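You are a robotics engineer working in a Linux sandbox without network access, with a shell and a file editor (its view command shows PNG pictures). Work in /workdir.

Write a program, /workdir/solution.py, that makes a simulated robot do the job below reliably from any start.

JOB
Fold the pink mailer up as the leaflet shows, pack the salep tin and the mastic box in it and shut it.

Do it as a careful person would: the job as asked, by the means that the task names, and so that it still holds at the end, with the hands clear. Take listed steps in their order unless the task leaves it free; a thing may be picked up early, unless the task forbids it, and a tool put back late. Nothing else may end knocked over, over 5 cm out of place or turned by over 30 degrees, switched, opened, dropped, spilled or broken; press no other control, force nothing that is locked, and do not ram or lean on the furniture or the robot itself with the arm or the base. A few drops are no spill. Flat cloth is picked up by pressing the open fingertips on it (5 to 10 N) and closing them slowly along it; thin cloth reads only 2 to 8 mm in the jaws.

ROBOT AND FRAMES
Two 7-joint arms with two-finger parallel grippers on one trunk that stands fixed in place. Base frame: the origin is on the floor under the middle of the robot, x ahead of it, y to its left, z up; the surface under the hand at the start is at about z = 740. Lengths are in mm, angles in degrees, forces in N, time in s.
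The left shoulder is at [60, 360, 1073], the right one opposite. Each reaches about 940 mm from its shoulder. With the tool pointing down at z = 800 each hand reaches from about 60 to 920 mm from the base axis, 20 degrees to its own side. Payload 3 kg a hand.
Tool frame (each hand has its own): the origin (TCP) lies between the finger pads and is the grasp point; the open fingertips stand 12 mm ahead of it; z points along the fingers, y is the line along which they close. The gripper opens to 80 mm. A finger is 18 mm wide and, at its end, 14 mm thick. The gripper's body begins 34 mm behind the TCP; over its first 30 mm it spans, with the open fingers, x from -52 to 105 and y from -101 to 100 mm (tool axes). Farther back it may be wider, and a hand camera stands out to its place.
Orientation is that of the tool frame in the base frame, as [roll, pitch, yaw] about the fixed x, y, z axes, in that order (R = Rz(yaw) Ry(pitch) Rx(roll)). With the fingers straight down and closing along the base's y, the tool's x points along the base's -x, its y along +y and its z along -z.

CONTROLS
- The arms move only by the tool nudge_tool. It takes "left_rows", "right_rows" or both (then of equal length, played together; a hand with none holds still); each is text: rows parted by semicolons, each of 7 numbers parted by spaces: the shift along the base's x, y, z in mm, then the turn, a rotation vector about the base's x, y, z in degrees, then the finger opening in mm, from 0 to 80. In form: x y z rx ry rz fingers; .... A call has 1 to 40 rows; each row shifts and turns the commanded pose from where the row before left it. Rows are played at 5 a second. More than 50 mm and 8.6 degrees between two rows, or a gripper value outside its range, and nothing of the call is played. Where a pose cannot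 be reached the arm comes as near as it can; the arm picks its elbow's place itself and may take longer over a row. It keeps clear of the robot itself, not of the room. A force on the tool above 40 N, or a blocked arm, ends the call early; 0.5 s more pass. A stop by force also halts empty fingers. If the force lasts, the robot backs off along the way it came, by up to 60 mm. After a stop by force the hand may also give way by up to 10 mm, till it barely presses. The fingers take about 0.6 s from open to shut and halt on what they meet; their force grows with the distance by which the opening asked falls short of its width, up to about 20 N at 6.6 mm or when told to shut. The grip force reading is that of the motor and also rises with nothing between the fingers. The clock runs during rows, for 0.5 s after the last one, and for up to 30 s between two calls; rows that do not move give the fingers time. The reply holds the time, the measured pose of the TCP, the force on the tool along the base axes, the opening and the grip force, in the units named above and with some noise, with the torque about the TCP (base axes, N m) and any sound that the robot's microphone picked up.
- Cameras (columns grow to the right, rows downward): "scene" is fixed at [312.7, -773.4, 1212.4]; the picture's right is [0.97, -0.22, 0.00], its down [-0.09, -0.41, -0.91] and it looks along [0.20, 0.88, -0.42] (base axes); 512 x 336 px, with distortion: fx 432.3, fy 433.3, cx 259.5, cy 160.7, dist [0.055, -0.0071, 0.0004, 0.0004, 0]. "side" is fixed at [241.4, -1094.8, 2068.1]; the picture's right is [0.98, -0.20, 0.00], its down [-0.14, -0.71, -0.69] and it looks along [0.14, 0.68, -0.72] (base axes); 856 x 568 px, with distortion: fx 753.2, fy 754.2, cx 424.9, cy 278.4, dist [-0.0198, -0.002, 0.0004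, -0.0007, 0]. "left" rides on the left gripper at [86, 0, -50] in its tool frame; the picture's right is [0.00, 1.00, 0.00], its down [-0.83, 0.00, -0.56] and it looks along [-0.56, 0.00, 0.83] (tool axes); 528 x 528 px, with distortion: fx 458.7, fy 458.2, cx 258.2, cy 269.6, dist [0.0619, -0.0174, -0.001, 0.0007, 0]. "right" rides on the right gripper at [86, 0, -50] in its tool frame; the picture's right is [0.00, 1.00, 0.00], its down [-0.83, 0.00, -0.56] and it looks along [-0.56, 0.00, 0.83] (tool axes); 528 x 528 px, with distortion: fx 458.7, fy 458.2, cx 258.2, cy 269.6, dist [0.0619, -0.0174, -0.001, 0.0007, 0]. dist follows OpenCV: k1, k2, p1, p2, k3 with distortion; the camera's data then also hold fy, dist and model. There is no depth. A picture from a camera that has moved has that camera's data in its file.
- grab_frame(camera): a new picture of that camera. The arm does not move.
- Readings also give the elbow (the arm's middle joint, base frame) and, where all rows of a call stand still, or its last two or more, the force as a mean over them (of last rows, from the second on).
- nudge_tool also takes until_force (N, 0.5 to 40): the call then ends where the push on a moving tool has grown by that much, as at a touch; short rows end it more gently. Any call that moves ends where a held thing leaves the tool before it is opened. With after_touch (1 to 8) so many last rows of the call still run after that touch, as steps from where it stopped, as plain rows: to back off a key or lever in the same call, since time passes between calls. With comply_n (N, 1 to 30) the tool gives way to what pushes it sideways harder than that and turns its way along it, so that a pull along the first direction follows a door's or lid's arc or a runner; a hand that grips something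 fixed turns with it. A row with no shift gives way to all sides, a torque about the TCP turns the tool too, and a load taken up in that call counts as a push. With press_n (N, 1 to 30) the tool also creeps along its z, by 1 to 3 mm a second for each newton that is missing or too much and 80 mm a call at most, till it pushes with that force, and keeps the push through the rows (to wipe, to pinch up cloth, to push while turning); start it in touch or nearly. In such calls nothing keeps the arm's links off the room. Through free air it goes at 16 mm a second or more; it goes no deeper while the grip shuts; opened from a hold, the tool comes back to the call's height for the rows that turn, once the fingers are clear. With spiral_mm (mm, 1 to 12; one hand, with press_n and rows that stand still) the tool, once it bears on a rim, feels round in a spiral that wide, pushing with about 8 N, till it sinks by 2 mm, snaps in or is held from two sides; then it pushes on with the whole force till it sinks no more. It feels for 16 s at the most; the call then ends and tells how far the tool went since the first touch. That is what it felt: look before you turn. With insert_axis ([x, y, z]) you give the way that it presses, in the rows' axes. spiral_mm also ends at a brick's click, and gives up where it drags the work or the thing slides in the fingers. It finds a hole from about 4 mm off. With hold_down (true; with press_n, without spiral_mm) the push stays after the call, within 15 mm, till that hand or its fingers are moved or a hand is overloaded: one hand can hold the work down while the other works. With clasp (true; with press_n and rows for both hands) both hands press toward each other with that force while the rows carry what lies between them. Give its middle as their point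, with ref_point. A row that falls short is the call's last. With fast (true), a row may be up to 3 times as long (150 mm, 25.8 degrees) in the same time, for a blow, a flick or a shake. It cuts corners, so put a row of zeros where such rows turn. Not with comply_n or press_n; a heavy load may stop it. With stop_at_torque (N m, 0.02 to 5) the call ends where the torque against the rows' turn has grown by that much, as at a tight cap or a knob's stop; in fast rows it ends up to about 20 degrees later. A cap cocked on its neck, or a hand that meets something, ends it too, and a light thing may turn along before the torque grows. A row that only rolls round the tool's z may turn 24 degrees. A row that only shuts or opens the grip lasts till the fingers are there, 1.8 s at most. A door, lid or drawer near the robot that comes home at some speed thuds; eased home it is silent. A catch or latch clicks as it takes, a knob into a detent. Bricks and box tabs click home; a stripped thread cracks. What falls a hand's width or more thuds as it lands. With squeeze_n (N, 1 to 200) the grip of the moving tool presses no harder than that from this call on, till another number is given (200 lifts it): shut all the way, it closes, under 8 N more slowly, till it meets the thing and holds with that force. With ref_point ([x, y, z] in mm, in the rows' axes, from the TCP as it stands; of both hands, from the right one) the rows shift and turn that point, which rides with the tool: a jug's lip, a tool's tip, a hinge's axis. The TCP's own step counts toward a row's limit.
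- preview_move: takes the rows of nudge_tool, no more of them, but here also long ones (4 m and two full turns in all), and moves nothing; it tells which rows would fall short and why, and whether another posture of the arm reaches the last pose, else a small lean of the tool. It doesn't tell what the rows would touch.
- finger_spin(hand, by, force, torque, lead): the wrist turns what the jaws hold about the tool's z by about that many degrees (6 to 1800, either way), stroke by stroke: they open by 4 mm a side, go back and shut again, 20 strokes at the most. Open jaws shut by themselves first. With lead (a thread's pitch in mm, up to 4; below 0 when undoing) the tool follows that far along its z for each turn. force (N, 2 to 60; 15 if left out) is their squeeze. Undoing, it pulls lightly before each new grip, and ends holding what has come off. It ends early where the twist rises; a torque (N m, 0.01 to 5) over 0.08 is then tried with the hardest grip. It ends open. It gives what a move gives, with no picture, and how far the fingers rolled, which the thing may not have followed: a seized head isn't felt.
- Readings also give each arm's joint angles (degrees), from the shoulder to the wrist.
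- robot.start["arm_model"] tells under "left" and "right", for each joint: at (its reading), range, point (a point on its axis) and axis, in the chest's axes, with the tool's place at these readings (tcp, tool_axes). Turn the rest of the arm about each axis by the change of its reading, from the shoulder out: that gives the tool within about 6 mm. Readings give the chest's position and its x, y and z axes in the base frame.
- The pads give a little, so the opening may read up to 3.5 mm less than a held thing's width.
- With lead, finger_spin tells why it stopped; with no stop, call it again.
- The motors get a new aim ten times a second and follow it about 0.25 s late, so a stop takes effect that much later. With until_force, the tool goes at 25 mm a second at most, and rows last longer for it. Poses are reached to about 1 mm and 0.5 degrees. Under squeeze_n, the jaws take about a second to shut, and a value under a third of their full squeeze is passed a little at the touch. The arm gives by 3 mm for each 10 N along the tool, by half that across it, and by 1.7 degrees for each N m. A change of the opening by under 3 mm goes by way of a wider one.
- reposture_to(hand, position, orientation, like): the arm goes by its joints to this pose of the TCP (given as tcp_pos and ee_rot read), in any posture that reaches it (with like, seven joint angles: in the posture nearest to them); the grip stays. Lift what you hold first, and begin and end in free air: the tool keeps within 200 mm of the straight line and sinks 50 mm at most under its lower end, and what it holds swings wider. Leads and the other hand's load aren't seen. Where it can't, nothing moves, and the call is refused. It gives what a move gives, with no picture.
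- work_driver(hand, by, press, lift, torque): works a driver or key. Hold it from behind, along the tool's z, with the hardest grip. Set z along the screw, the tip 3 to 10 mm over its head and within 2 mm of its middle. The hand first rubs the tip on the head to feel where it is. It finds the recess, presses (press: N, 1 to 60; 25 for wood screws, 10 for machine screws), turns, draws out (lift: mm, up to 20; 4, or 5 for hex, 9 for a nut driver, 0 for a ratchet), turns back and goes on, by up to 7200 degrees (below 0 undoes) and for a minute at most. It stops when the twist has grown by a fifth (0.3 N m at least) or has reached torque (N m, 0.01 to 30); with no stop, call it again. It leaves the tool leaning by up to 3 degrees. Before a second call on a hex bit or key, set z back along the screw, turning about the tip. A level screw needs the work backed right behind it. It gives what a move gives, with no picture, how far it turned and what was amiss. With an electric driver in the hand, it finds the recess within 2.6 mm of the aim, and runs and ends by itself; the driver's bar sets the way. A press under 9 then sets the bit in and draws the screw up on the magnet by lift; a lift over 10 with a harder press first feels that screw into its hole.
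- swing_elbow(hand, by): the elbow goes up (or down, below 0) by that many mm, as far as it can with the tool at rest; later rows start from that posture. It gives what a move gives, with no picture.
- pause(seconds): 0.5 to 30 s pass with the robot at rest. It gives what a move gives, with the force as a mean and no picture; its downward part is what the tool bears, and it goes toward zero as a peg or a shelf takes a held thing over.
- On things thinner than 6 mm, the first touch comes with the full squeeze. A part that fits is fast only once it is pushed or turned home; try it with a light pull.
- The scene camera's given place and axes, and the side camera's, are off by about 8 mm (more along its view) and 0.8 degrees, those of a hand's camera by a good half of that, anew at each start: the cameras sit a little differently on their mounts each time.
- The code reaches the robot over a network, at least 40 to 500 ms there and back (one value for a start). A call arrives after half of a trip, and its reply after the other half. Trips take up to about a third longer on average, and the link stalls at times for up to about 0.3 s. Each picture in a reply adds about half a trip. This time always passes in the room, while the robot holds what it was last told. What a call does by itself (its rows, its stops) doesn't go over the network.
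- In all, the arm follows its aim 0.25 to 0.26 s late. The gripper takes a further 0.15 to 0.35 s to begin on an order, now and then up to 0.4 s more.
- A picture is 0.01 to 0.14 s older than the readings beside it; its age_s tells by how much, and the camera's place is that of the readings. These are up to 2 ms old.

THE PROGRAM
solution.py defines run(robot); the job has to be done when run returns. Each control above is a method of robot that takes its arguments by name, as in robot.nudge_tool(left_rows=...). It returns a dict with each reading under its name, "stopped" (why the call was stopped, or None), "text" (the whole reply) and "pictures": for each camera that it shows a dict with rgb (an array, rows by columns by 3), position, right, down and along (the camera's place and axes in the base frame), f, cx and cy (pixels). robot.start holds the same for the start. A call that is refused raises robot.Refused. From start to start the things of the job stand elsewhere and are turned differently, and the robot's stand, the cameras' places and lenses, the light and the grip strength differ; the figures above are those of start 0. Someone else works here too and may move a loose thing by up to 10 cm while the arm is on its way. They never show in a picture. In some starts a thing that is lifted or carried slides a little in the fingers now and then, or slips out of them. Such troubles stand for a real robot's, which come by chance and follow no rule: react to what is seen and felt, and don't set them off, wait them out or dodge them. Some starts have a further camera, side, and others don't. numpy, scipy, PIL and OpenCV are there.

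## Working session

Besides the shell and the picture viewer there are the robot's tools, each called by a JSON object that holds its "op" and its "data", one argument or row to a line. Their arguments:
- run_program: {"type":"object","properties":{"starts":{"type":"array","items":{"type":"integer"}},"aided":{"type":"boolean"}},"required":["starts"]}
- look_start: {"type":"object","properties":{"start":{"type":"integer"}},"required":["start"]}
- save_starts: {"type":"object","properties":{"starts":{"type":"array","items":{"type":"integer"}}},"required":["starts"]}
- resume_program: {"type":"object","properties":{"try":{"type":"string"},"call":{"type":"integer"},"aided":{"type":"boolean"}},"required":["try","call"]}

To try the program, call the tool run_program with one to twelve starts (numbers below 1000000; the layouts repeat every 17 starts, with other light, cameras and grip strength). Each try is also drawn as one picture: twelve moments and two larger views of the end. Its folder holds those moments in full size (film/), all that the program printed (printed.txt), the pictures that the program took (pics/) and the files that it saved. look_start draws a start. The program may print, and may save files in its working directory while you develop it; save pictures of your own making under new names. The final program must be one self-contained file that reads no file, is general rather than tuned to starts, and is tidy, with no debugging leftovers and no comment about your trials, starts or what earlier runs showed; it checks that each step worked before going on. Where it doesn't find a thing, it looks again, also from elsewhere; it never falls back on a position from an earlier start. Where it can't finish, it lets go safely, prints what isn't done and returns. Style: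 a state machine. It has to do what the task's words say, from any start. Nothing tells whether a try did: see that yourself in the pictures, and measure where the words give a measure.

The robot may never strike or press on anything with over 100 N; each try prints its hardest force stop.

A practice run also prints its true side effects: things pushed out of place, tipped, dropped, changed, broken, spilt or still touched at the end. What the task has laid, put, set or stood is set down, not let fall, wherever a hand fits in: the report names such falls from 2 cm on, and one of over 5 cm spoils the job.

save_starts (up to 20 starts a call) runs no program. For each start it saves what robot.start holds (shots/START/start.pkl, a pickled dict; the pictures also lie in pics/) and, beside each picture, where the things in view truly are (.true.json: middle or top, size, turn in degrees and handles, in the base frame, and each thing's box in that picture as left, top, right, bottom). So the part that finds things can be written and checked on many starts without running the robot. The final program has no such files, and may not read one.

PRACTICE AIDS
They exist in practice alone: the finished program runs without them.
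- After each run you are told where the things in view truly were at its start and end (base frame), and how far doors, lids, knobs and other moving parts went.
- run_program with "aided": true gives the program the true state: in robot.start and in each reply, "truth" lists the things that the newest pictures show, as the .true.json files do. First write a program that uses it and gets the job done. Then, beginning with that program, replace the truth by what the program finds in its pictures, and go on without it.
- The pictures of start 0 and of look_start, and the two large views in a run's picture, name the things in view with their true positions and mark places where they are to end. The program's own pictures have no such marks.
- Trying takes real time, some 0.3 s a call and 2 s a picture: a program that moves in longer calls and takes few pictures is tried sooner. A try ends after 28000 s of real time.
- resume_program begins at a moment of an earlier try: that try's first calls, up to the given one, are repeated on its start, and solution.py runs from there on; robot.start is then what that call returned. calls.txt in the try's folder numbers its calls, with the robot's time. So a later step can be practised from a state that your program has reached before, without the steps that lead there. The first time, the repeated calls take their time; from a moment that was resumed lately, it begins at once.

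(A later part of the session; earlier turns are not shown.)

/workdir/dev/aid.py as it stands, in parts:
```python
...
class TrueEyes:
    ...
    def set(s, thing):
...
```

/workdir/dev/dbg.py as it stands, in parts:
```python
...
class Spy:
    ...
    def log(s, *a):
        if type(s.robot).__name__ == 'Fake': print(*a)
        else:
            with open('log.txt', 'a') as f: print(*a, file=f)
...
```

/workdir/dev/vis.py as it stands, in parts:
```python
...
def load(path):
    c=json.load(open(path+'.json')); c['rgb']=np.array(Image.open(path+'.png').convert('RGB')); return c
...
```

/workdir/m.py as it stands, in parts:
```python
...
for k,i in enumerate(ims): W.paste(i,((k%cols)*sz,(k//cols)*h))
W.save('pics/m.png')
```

```bash
cd /workdir; cat > dev/data.py <<'EOF'
import pickle, numpy as np, glob
from PIL import Image
def records(run):
    out=[]
    with open(f'/workdir/runs/{run}/looks.pkl','rb') as f:
        while True:
            try: out.append(pickle.load(f))
            except EOFError: break
    for r in out:
        for v in r['views']:
            v['file']=f"/workdir/runs/{run}/pics/{v['call']:03d}_{'left' if v['side']<0 else 'right'}.png"
    return out
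def rgb(v): return np.array(Image.open(v['file']).convert('RGB'))
EOF
python3 - <<'EOF'
import sys; sys.path.insert(0,'dev')
from data import *
R=records('055_start15')
for i,r in enumerate(R):
    print(i,r['kind'],r['step'],r['thing'],[(v['side'],v['call']) for v in r['views']], r['loose'])
print(R[0]['views'][0]['picture'])
print(R[0]['views'][0]['truth'][:3])
EOF
ls runs/055_start15/pics | head -20
```

```text
0 find seek pink mailer [(-1, 2), (1, 3)] {}
1 find seek salep tin [(-1, 2), (1, 3)] {}
2 find seek mastic box [(-1, 2), (1, 3)] {}
3 follow pick salep tin [(-1, 6)] {}
4 follow pick salep tin [(-1, 8)] {}
5 follow pick mastic box [(1, 20)] {}
6 follow pick mastic box [(1, 22)] {}
7 follow turn pink mailer [(-1, 34), (1, 35)] {}
8 calibrate calibrate pink mailer [(-1, 37), (1, 38), (-1, 40), (1, 41), (-1, 43), (1, 44), (-1, 46), (1, 47)] {}
9 follow lift_flap pink mailer [(-1, 71), (1, 72)] {'front': 24}
10 follow fold_front pink mailer [(-1, 97), (1, 98)] {'front': 88}
11 follow lift_flap pink mailer [(-1, 118), (1, 119)] {'tuck': 24}
12 follow bend_tuck pink mailer [(-1, 132), (1, 133)] {'tuck': 60}
13 follow raise_back pink mailer [(1, 152)] {'back': 77, 'lid': 1, 'tuck': 2}
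14 follow crease_back pink mailer [(1, 167)] {'back': 88}
15 follow fold_ears pink mailer [(1, 182)] {('back ear', 1): 83, ('front ear', 1): 85, 'front': 83, 'back': 83}
16 follow get_ready pink mailer [(-1, 186), (1, 187)] {}
17 follow get_ready pink mailer [(-1, 197)] {}
18 follow fold_ears pink mailer [(-1, 219)] {('back ear', -1): 83, ('front ear', -1): 85, 'front': 88, 'back': 88}
19 follow fold_side pink mailer [(-1, 252), (1, 253)] {('outer', -1): 90, ('top', -1): 90, ('inner', -1): 90}
20 follow get_ready pink mailer [(1, 263)] {}
21 follow fold_side pink mailer [(-1, 294), (1, 295)] {('outer', 1): 90, ('top', 1): 90, ('inner', 1): 90}
22 follow get_ready pink mailer [(1, 304)] {}
23 follow fold_wing pink mailer [(1, 315)] {('wing', 1): 89, 'back': 89, 'lid': 0}
24 follow get_ready pink mailer [(-1, 319), (1, 320)] {}
25 follow get_ready pink mailer [(-1, 329)] {}
26 follow fold_wing pink mailer [(-1, 339)] {('wing', -1): 89, 'back': 89, 'lid': 0}
27 follow fold_tuck pink mailer [(-1, 355), (1, 356)] {'back': 84, 'lid': -17, 'tuck': 50}
28 follow pick salep tin [(-1, 359)] {}
29 follow pick salep tin [(-1, 361)] {}
30 follow stow pink mailer [(1, 368)] {}
31 follow stow salep tin [(-1, 370)] {}
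32 follow pack pink mailer [(-1, 379), (1, 380)] {}
33 follow pack salep tin [(-1, 382), (1, 383)] {}
34 follow pick mastic box [(1, 386)] {}
35 follow pick mastic box [(1, 388)] {}
36 follow stow pink mailer [(-1, 395)] {}
37 follow stow mastic box [(1, 397)] {}
38 follow pack pink mailer [(-1, 404), (1, 405)] {}
39 follow pack mastic box [(-1, 407), (1, 408)] {}
40 follow get_ready pink mailer [(1, 417)] {}
41 follow lower_lid pink mailer [(1, 424)] {'back': 91, 'lid': 48, 'tuck': 50}
42 follow shut_lid pink mailer [(1, 444)] {'back': 91, 'lid': 91, 'tuck': 88}
43 follow inspect pink mailer [(-1, 449), (1, 450)] {'lid': 91}
{'position': array([ 539.5,  346.4, 1120.1]), 'right': array([ 1.e+00, -4.e-04,  1.e-04]), 'down': array([-4.000e-04, -8.281e-01,  5.604e-01]), 'along': array([-1.000e-04, -5.604e-01, -8.281e-01]), 'f': 458.7, 'cx': 258.2, 'cy': 269.6, 'fy': 458.2, 'dist': array([ 0.0619, -0.0174, -0.001 ,  0.0007,  0.    ]), 'model': 'radial', 'age_s': 0.02}
[{'name': 'pink mailer left front ear', 'centre': [709.0, 161.0, 741.0], 'handles': [[729.0, 157.0, 741.0]], 'moves': 'turns', 'axis': [0.0, -1.0, 0.0], 'pivot': [684.0, 163.0, 741.0], 'now': -0.0, 'shut_open': [90.0, 0.0]}, {'name': 'mastic box', 'centre': [590.0, -238.0, 748.0], 'size': [80.0, 50.0, 17.0], 'yaw': 162.0, 'tilt': 0, 'foot_top_z': [740.0, 757.0]}, {'name': 'pink mailer right outer wall', 'centre': [482.0, 77.0, 741.0], 'moves': 'turns', 'axis': [0.0, 1.0, 0.0], 'pivot': [511.0, 77.0, 741.0], 'now': -0.0, 'shut_open': [90.0, 0.0]}]
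000_left.json
000_left.png
000_right.json
000_right.png
000_scene.json
000_scene.png
000_side.json
000_side.png
002_left.json
002_left.png
003_right.json
003_right.png
007_left.json
007_left.png
009_left.json
009_left.png
025_right.json
025_right.png
027_right.json
027_right.png
```

```bash
cd /workdir; cat > dev/data.py <<'EOF'
import pickle, numpy as np, glob, os
from PIL import Image
def records(run):
    out=[]
    with open(f'/workdir/runs/{run}/looks.pkl','rb') as f:
        while True:
            try: out.append(pickle.load(f))
            except EOFError: break
    files=sorted((f for f in glob.glob(f'/workdir/runs/{run}/pics/*.png') if not os.path.basename(f).startswith('000_')), key=lambda f:int(os.path.basename(f).split('_')[0]))
    calls=sorted({v['call'] for r in out for v in r['views']})
    if len(files)!=len(calls): print('count differs',run,len(files),len(calls))
    m=dict(zip(calls,files))
    for r in out:
        for v in r['views']:
            v['file']=m.get(v['call'])
            assert v['file'] is None or ('left' if v['side']<0 else 'right') in v['file']
    return out
def rgb(v): return np.array(Image.open(v['file']).convert('RGB'))
def sheet(ims, cols, size, path='/workdir/pics/m.png'):
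    ims=[Image.fromarray(i) for i in ims]; ims=[i.resize((size,int(size*i.size[1]/i.size[0])),Image.LANCZOS) for i in ims]
    h=max(i.size[1] for i in ims); W=Image.new('RGB',(size*cols,h*((len(ims)+cols-1)//cols)))
    for k,i in enumerate(ims): W.paste(i,((k%cols)*size,(k//cols)*h))
    W.save(path)
EOF
python3 - <<'EOF'
import sys; sys.path.insert(0,'dev')
from data import *
import cv2
R=records('055_start15')
seen=set(); ims=[]
for i,r in enumerate(R):
    for v in r['views']:
        if v['call'] in seen: continue
        seen.add(v['call']); im=rgb(v); cv2.putText(im,f"{i} {r['step']} {v['side']}",(5,30),0,1,(0,0,255),2); ims.append(im)
print(len(ims))
sheet(ims[:35],7,260,'pics/m.png'); sheet(ims[35:],7,260,'pics/m2.png')
EOF
```

```text
65
```

View /workdir/pics/m.png

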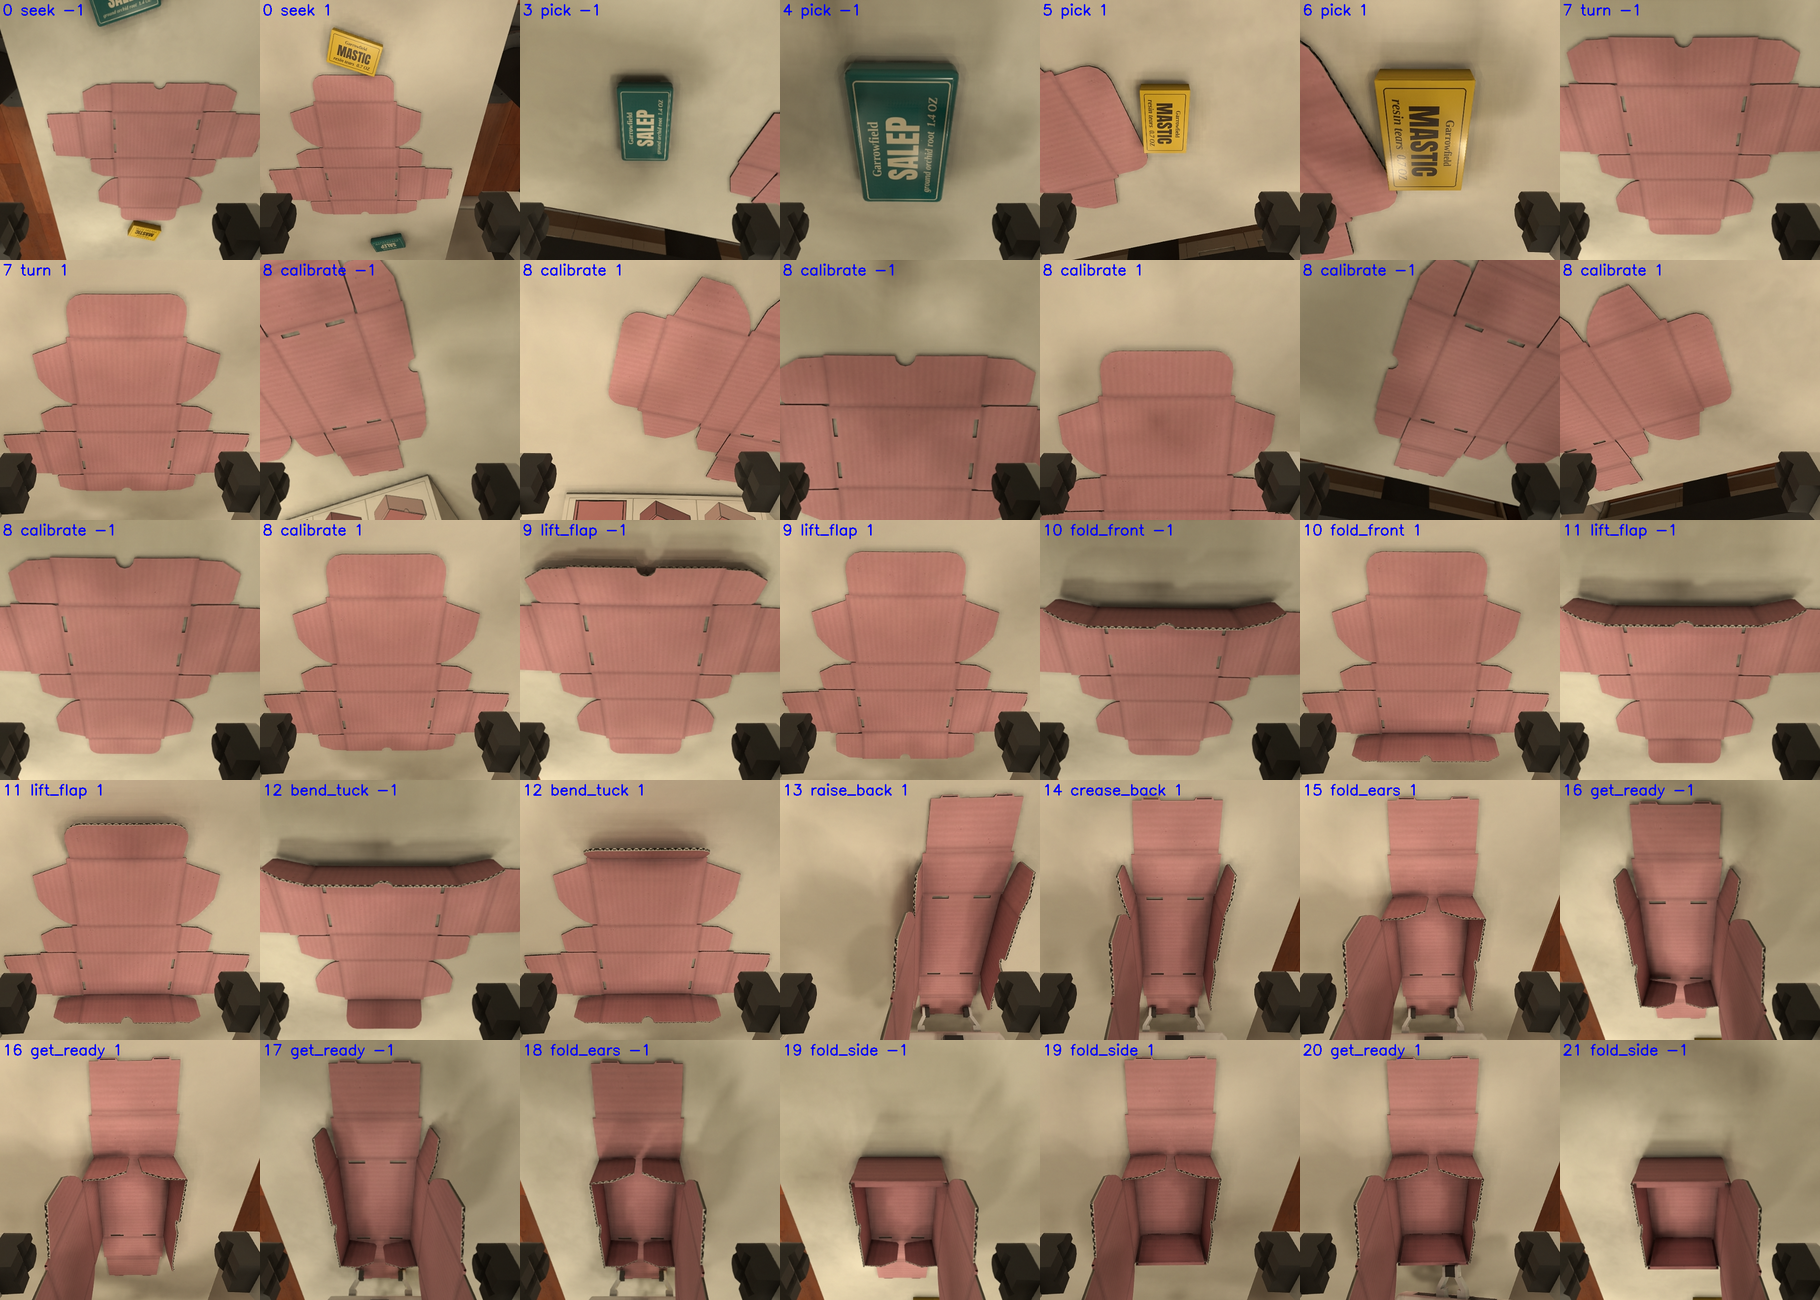

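View /workdir/pics/m2.png

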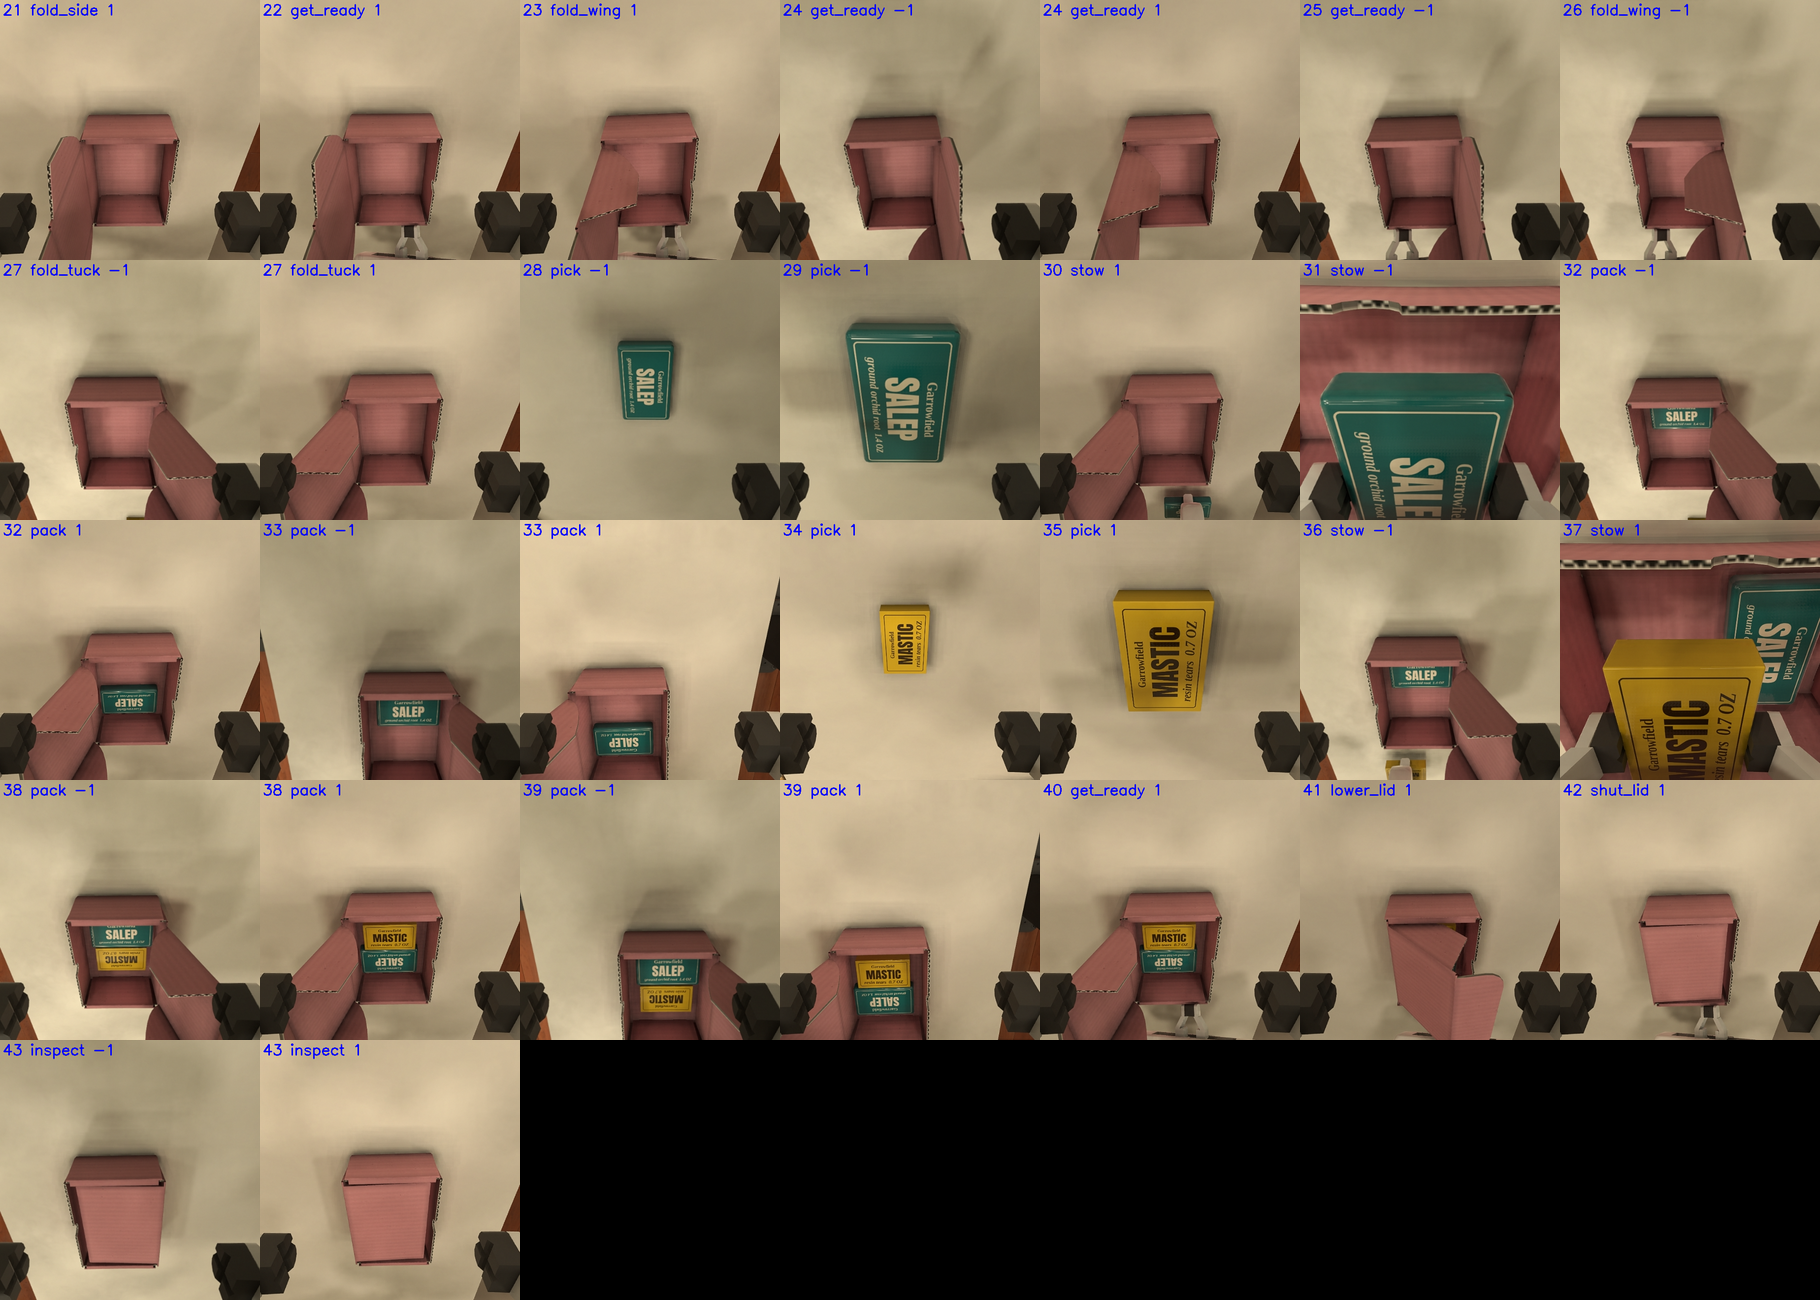

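```bash
cd /workdir; python3 - <<'EOF'
import sys; sys.path.insert(0,'dev')
from data import *
import cv2, glob
fs=[f'shots/{k}/pics/000_{h}.png' for k in range(17) for h in ('left','right')]
import os
print(os.path.exists(fs[0]), os.listdir('shots/0'), os.listdir('shots/0/pics'))
for run in ('055_start15','055_start4','055_start2','055_start13'):
    R=records(run)
    for i in (0,8,20,33):
        for v in R[i]['views'][:2]: fs.append(v['file'])
H=np.zeros((400,400))
for f in fs:
    im=np.array(Image.open(f).convert('RGB')).astype(np.float32); im=cv2.GaussianBlur(im,(0,0),1)
    L=np.log(im+8); a=L[...,0]-L[...,1]; b=L[...,2]-L[...,1]; ok=im.max(2)>45
    h,_,_=np.histogram2d(b[ok],a[ok],400,[[-2,1],[-1.5,1.5]]); H+=h
    p=a+b; t=ok&(np.abs(a-.1)<.15)&(np.abs(b+.2)<.25); k=ok&(p>.2)&(b>-.25)
    print(f[-28:], 'table a %.2f b %.2f'%(np.median(a[t]),np.median(b[t])), ('pink n %d a %.2f b %.2f  p5 %.2f p50 %.2f'%(k.sum(),np.median(a[k]),np.median(b[k]),*np.percentile(p[k],[5,50]))) if k.sum()>500 else '')
im=cv2.applyColorMap((np.log1p(H)/np.log1p(H.max())*255).astype(np.uint8),cv2.COLORMAP_JET); im=cv2.resize(im,(900,900),interpolation=0)
for k in range(7):
    cv2.line(im,(k*150,0),(k*150,900),(255,255,255)); cv2.line(im,(0,k*150),(900,k*150),(255,255,255)); cv2.putText(im,'a%.1f'%(k*.5-1.5),(k*150+2,14),0,.5,(255,255,255)); cv2.putText(im,'b%.1f'%(k*.5-2),(2,k*150+28),0,.5,(255,255,255))
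cv2.imwrite('pics/h.png',im)
EOF
```

```text
True ['start.pkl', 'pics'] ['000_scene.png', '000_left.json', '000_left.png', '000_side.true.json', '000_scene.json', '000_scene.true.json', '000_right.true.json', '000_right.png', '000_left.true.json', '000_side.json', '000_right.json', '000_side.png']
shots/0/pics/000_left.png table a 0.07 b -0.20 pink n 57525 a 0.37 b -0.11  p5 0.24 p50 0.26
shots/0/pics/000_right.png table a 0.05 b -0.18 pink n 40376 a 0.37 b -0.11  p5 0.23 p50 0.26
shots/1/pics/000_left.png table a 0.05 b -0.21 pink n 8150 a 0.34 b -0.13  p5 0.20 p50 0.21
shots/1/pics/000_right.png table a 0.13 b -0.25 pink n 105027 a 0.45 b -0.18  p5 0.25 p50 0.28
shots/2/pics/000_left.png table a 0.09 b -0.22 pink n 29623 a 0.38 b -0.14  p5 0.22 p50 0.25
shots/2/pics/000_right.png table a 0.06 b -0.19 pink n 75548 a 0.36 b -0.11  p5 0.22 p50 0.24
shots/3/pics/000_left.png table a 0.06 b -0.20 pink n 50795 a 0.35 b -0.13  p5 0.20 p50 0.22
shots/3/pics/000_right.png table a 0.04 b -0.20 pink n 43589 a 0.33 b -0.12  p5 0.20 p50 0.21
shots/4/pics/000_left.png table a 0.11 b -0.23 pink n 61181 a 0.40 b -0.15  p5 0.23 p50 0.25
shots/4/pics/000_right.png table a 0.08 b -0.19 pink n 58692 a 0.38 b -0.12  p5 0.24 p50 0.27
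shots/5/pics/000_left.png table a 0.09 b -0.23 pink n 63944 a 0.40 b -0.13  p5 0.25 p50 0.27
shots/5/pics/000_right.png table a 0.08 b -0.20 pink n 49682 a 0.39 b -0.12  p5 0.25 p50 0.27
shots/6/pics/000_left.png table a 0.08 b -0.19 pink n 54976 a 0.37 b -0.11  p5 0.24 p50 0.26
shots/6/pics/000_right.png table a 0.09 b -0.20 pink n 82452 a 0.38 b -0.12  p5 0.24 p50 0.26
shots/7/pics/000_left.png table a 0.08 b -0.21 pink n 37273 a 0.39 b -0.12  p5 0.25 p50 0.27
shots/7/pics/000_right.png table a 0.08 b -0.19 pink n 100264 a 0.38 b -0.11  p5 0.25 p50 0.27
shots/8/pics/000_left.png table a 0.09 b -0.20 pink n 57298 a 0.38 b -0.11  p5 0.24 p50 0.26
shots/8/pics/000_right.png table a 0.11 b -0.21 pink n 49542 a 0.40 b -0.14  p5 0.24 p50 0.27
shots/9/pics/000_left.png table a 0.07 b -0.21 pink n 56518 a 0.37 b -0.12  p5 0.23 p50 0.25
shots/9/pics/000_right.png table a 0.06 b -0.21 pink n 47449 a 0.35 b -0.13  p5 0.20 p50 0.22
shots/10/pics/000_left.png table a 0.08 b -0.21 pink n 48630 a 0.39 b -0.12  p5 0.25 p50 0.28
shots/10/pics/000_right.png table a 0.06 b -0.19 pink n 101178 a 0.37 b -0.10  p5 0.24 p50 0.27
shots/11/pics/000_left.png table a 0.13 b -0.23 pink n 68653 a 0.43 b -0.15  p5 0.26 p50 0.28
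shots/11/pics/000_right.png table a 0.09 b -0.21 pink n 45627 a 0.39 b -0.13  p5 0.23 p50 0.26
shots/12/pics/000_left.png table a 0.09 b -0.23 pink n 5415 a 0.42 b -0.16  p5 0.22 p50 0.27
shots/12/pics/000_right.png table a 0.00 b -0.17 pink n 112677 a 0.30 b -0.08  p5 0.20 p50 0.22
shots/13/pics/000_left.png table a 0.07 b -0.19 pink n 79736 a 0.37 b -0.09  p5 0.26 p50 0.28
shots/13/pics/000_right.png table a 0.07 b -0.19 pink n 45966 a 0.38 b -0.11  p5 0.25 p50 0.28
shots/14/pics/000_left.png table a 0.07 b -0.20 pink n 68406 a 0.37 b -0.11  p5 0.24 p50 0.26
shots/14/pics/000_right.png table a 0.10 b -0.20 pink n 54882 a 0.39 b -0.13  p5 0.24 p50 0.27
shots/15/pics/000_left.png table a 0.08 b -0.21 pink n 28305 a 0.39 b -0.13  p5 0.24 p50 0.26
shots/15/pics/000_right.png table a 0.10 b -0.20 pink n 106573 a 0.40 b -0.12  p5 0.25 p50 0.28
shots/16/pics/000_left.png table a 0.06 b -0.21 pink n 36594 a 0.36 b -0.13  p5 0.21 p50 0.23
shots/16/pics/000_right.png table a 0.05 b -0.20 pink n 48340 a 0.34 b -0.13  p5 0.20 p50 0.21
55_start15/pics/002_left.png table a 0.08 b -0.20 pink n 76094 a 0.38 b -0.12  p5 0.23 p50 0.25
5_start15/pics/003_right.png table a 0.10 b -0.20 pink n 65719 a 0.40 b -0.12  p5 0.25 p50 0.27
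55_start15/pics/046_left.png table a 0.08 b -0.22 pink n 122123 a 0.38 b -0.12  p5 0.24 p50 0.26
5_start15/pics/047_right.png table a 0.10 b -0.20 pink n 98231 a 0.40 b -0.12  p5 0.25 p50 0.27
5_start15/pics/308_right.png table a 0.10 b -0.20 pink n 87981 a 0.43 b -0.11  p5 0.26 p50 0.31
55_start15/pics/434_left.png table a 0.08 b -0.21 pink n 38400 a 0.44 b -0.11  p5 0.27 p50 0.31
5_start15/pics/435_right.png table a 0.10 b -0.20 pink n 40826 a 0.45 b -0.11  p5 0.29 p50 0.33
055_start4/pics/002_left.png table a 0.11 b -0.22 pink n 82243 a 0.40 b -0.15  p5 0.23 p50 0.25
55_start4/pics/003_right.png table a 0.09 b -0.19 pink n 57274 a 0.38 b -0.11  p5 0.24 p50 0.27
055_start4/pics/055_left.png table a 0.11 b -0.23 pink n 130194 a 0.40 b -0.15  p5 0.23 p50 0.25
55_start4/pics/056_right.png table a 0.10 b -0.19 pink n 139813 a 0.38 b -0.12  p5 0.24 p50 0.27
055_start4/pics/291_left.png table a 0.12 b -0.24 pink n 85788 a 0.44 b -0.15  p5 0.25 p50 0.29
55_start4/pics/292_right.png table a 0.10 b -0.19 pink n 51417 a 0.44 b -0.11  p5 0.28 p50 0.33
055_start4/pics/425_left.png table a 0.12 b -0.23 pink n 51645 a 0.48 b -0.15  p5 0.27 p50 0.31
55_start4/pics/426_right.png table a 0.10 b -0.19 pink n 49204 a 0.44 b -0.11  p5 0.29 p50 0.32
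055_start2/pics/002_left.png table a 0.08 b -0.21 pink n 64330 a 0.38 b -0.13  p5 0.23 p50 0.25
55_start2/pics/003_right.png table a 0.06 b -0.19 pink n 73973 a 0.36 b -0.11  p5 0.22 p50 0.24
055_start2/pics/119_left.png table a 0.09 b -0.22 pink n 112992 a 0.39 b -0.13  p5 0.23 p50 0.26
55_start2/pics/121_right.png table a 0.07 b -0.19 pink n 122808 a 0.37 b -0.11  p5 0.23 p50 0.25
55_start2/pics/348_right.png table a 0.07 b -0.19 pink n 49979 a 0.42 b -0.11  p5 0.26 p50 0.30
055_start2/pics/433_left.png table a 0.09 b -0.22 pink n 55769 a 0.45 b -0.13  p5 0.26 p50 0.30
55_start13/pics/002_left.png table a 0.06 b -0.17 pink n 103782 a 0.37 b -0.09  p5 0.26 p50 0.28
5_start13/pics/003_right.png table a 0.07 b -0.18 pink n 35541 a 0.37 b -0.10  p5 0.24 p50 0.27
55_start13/pics/083_left.png table a 0.07 b -0.18 pink n 138838 a 0.37 b -0.09  p5 0.26 p50 0.28
5_start13/pics/084_right.png table a 0.07 b -0.18 pink n 129898 a 0.37 b -0.10  p5 0.24 p50 0.27
55_start13/pics/326_left.png table a 0.08 b -0.20 pink n 51361 a 0.41 b -0.09  p5 0.27 p50 0.32
5_start13/pics/327_right.png table a 0.07 b -0.18 pink n 53387 a 0.41 b -0.10  p5 0.27 p50 0.31
5_start13/pics/423_right.png table a 0.07 b -0.18 
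```

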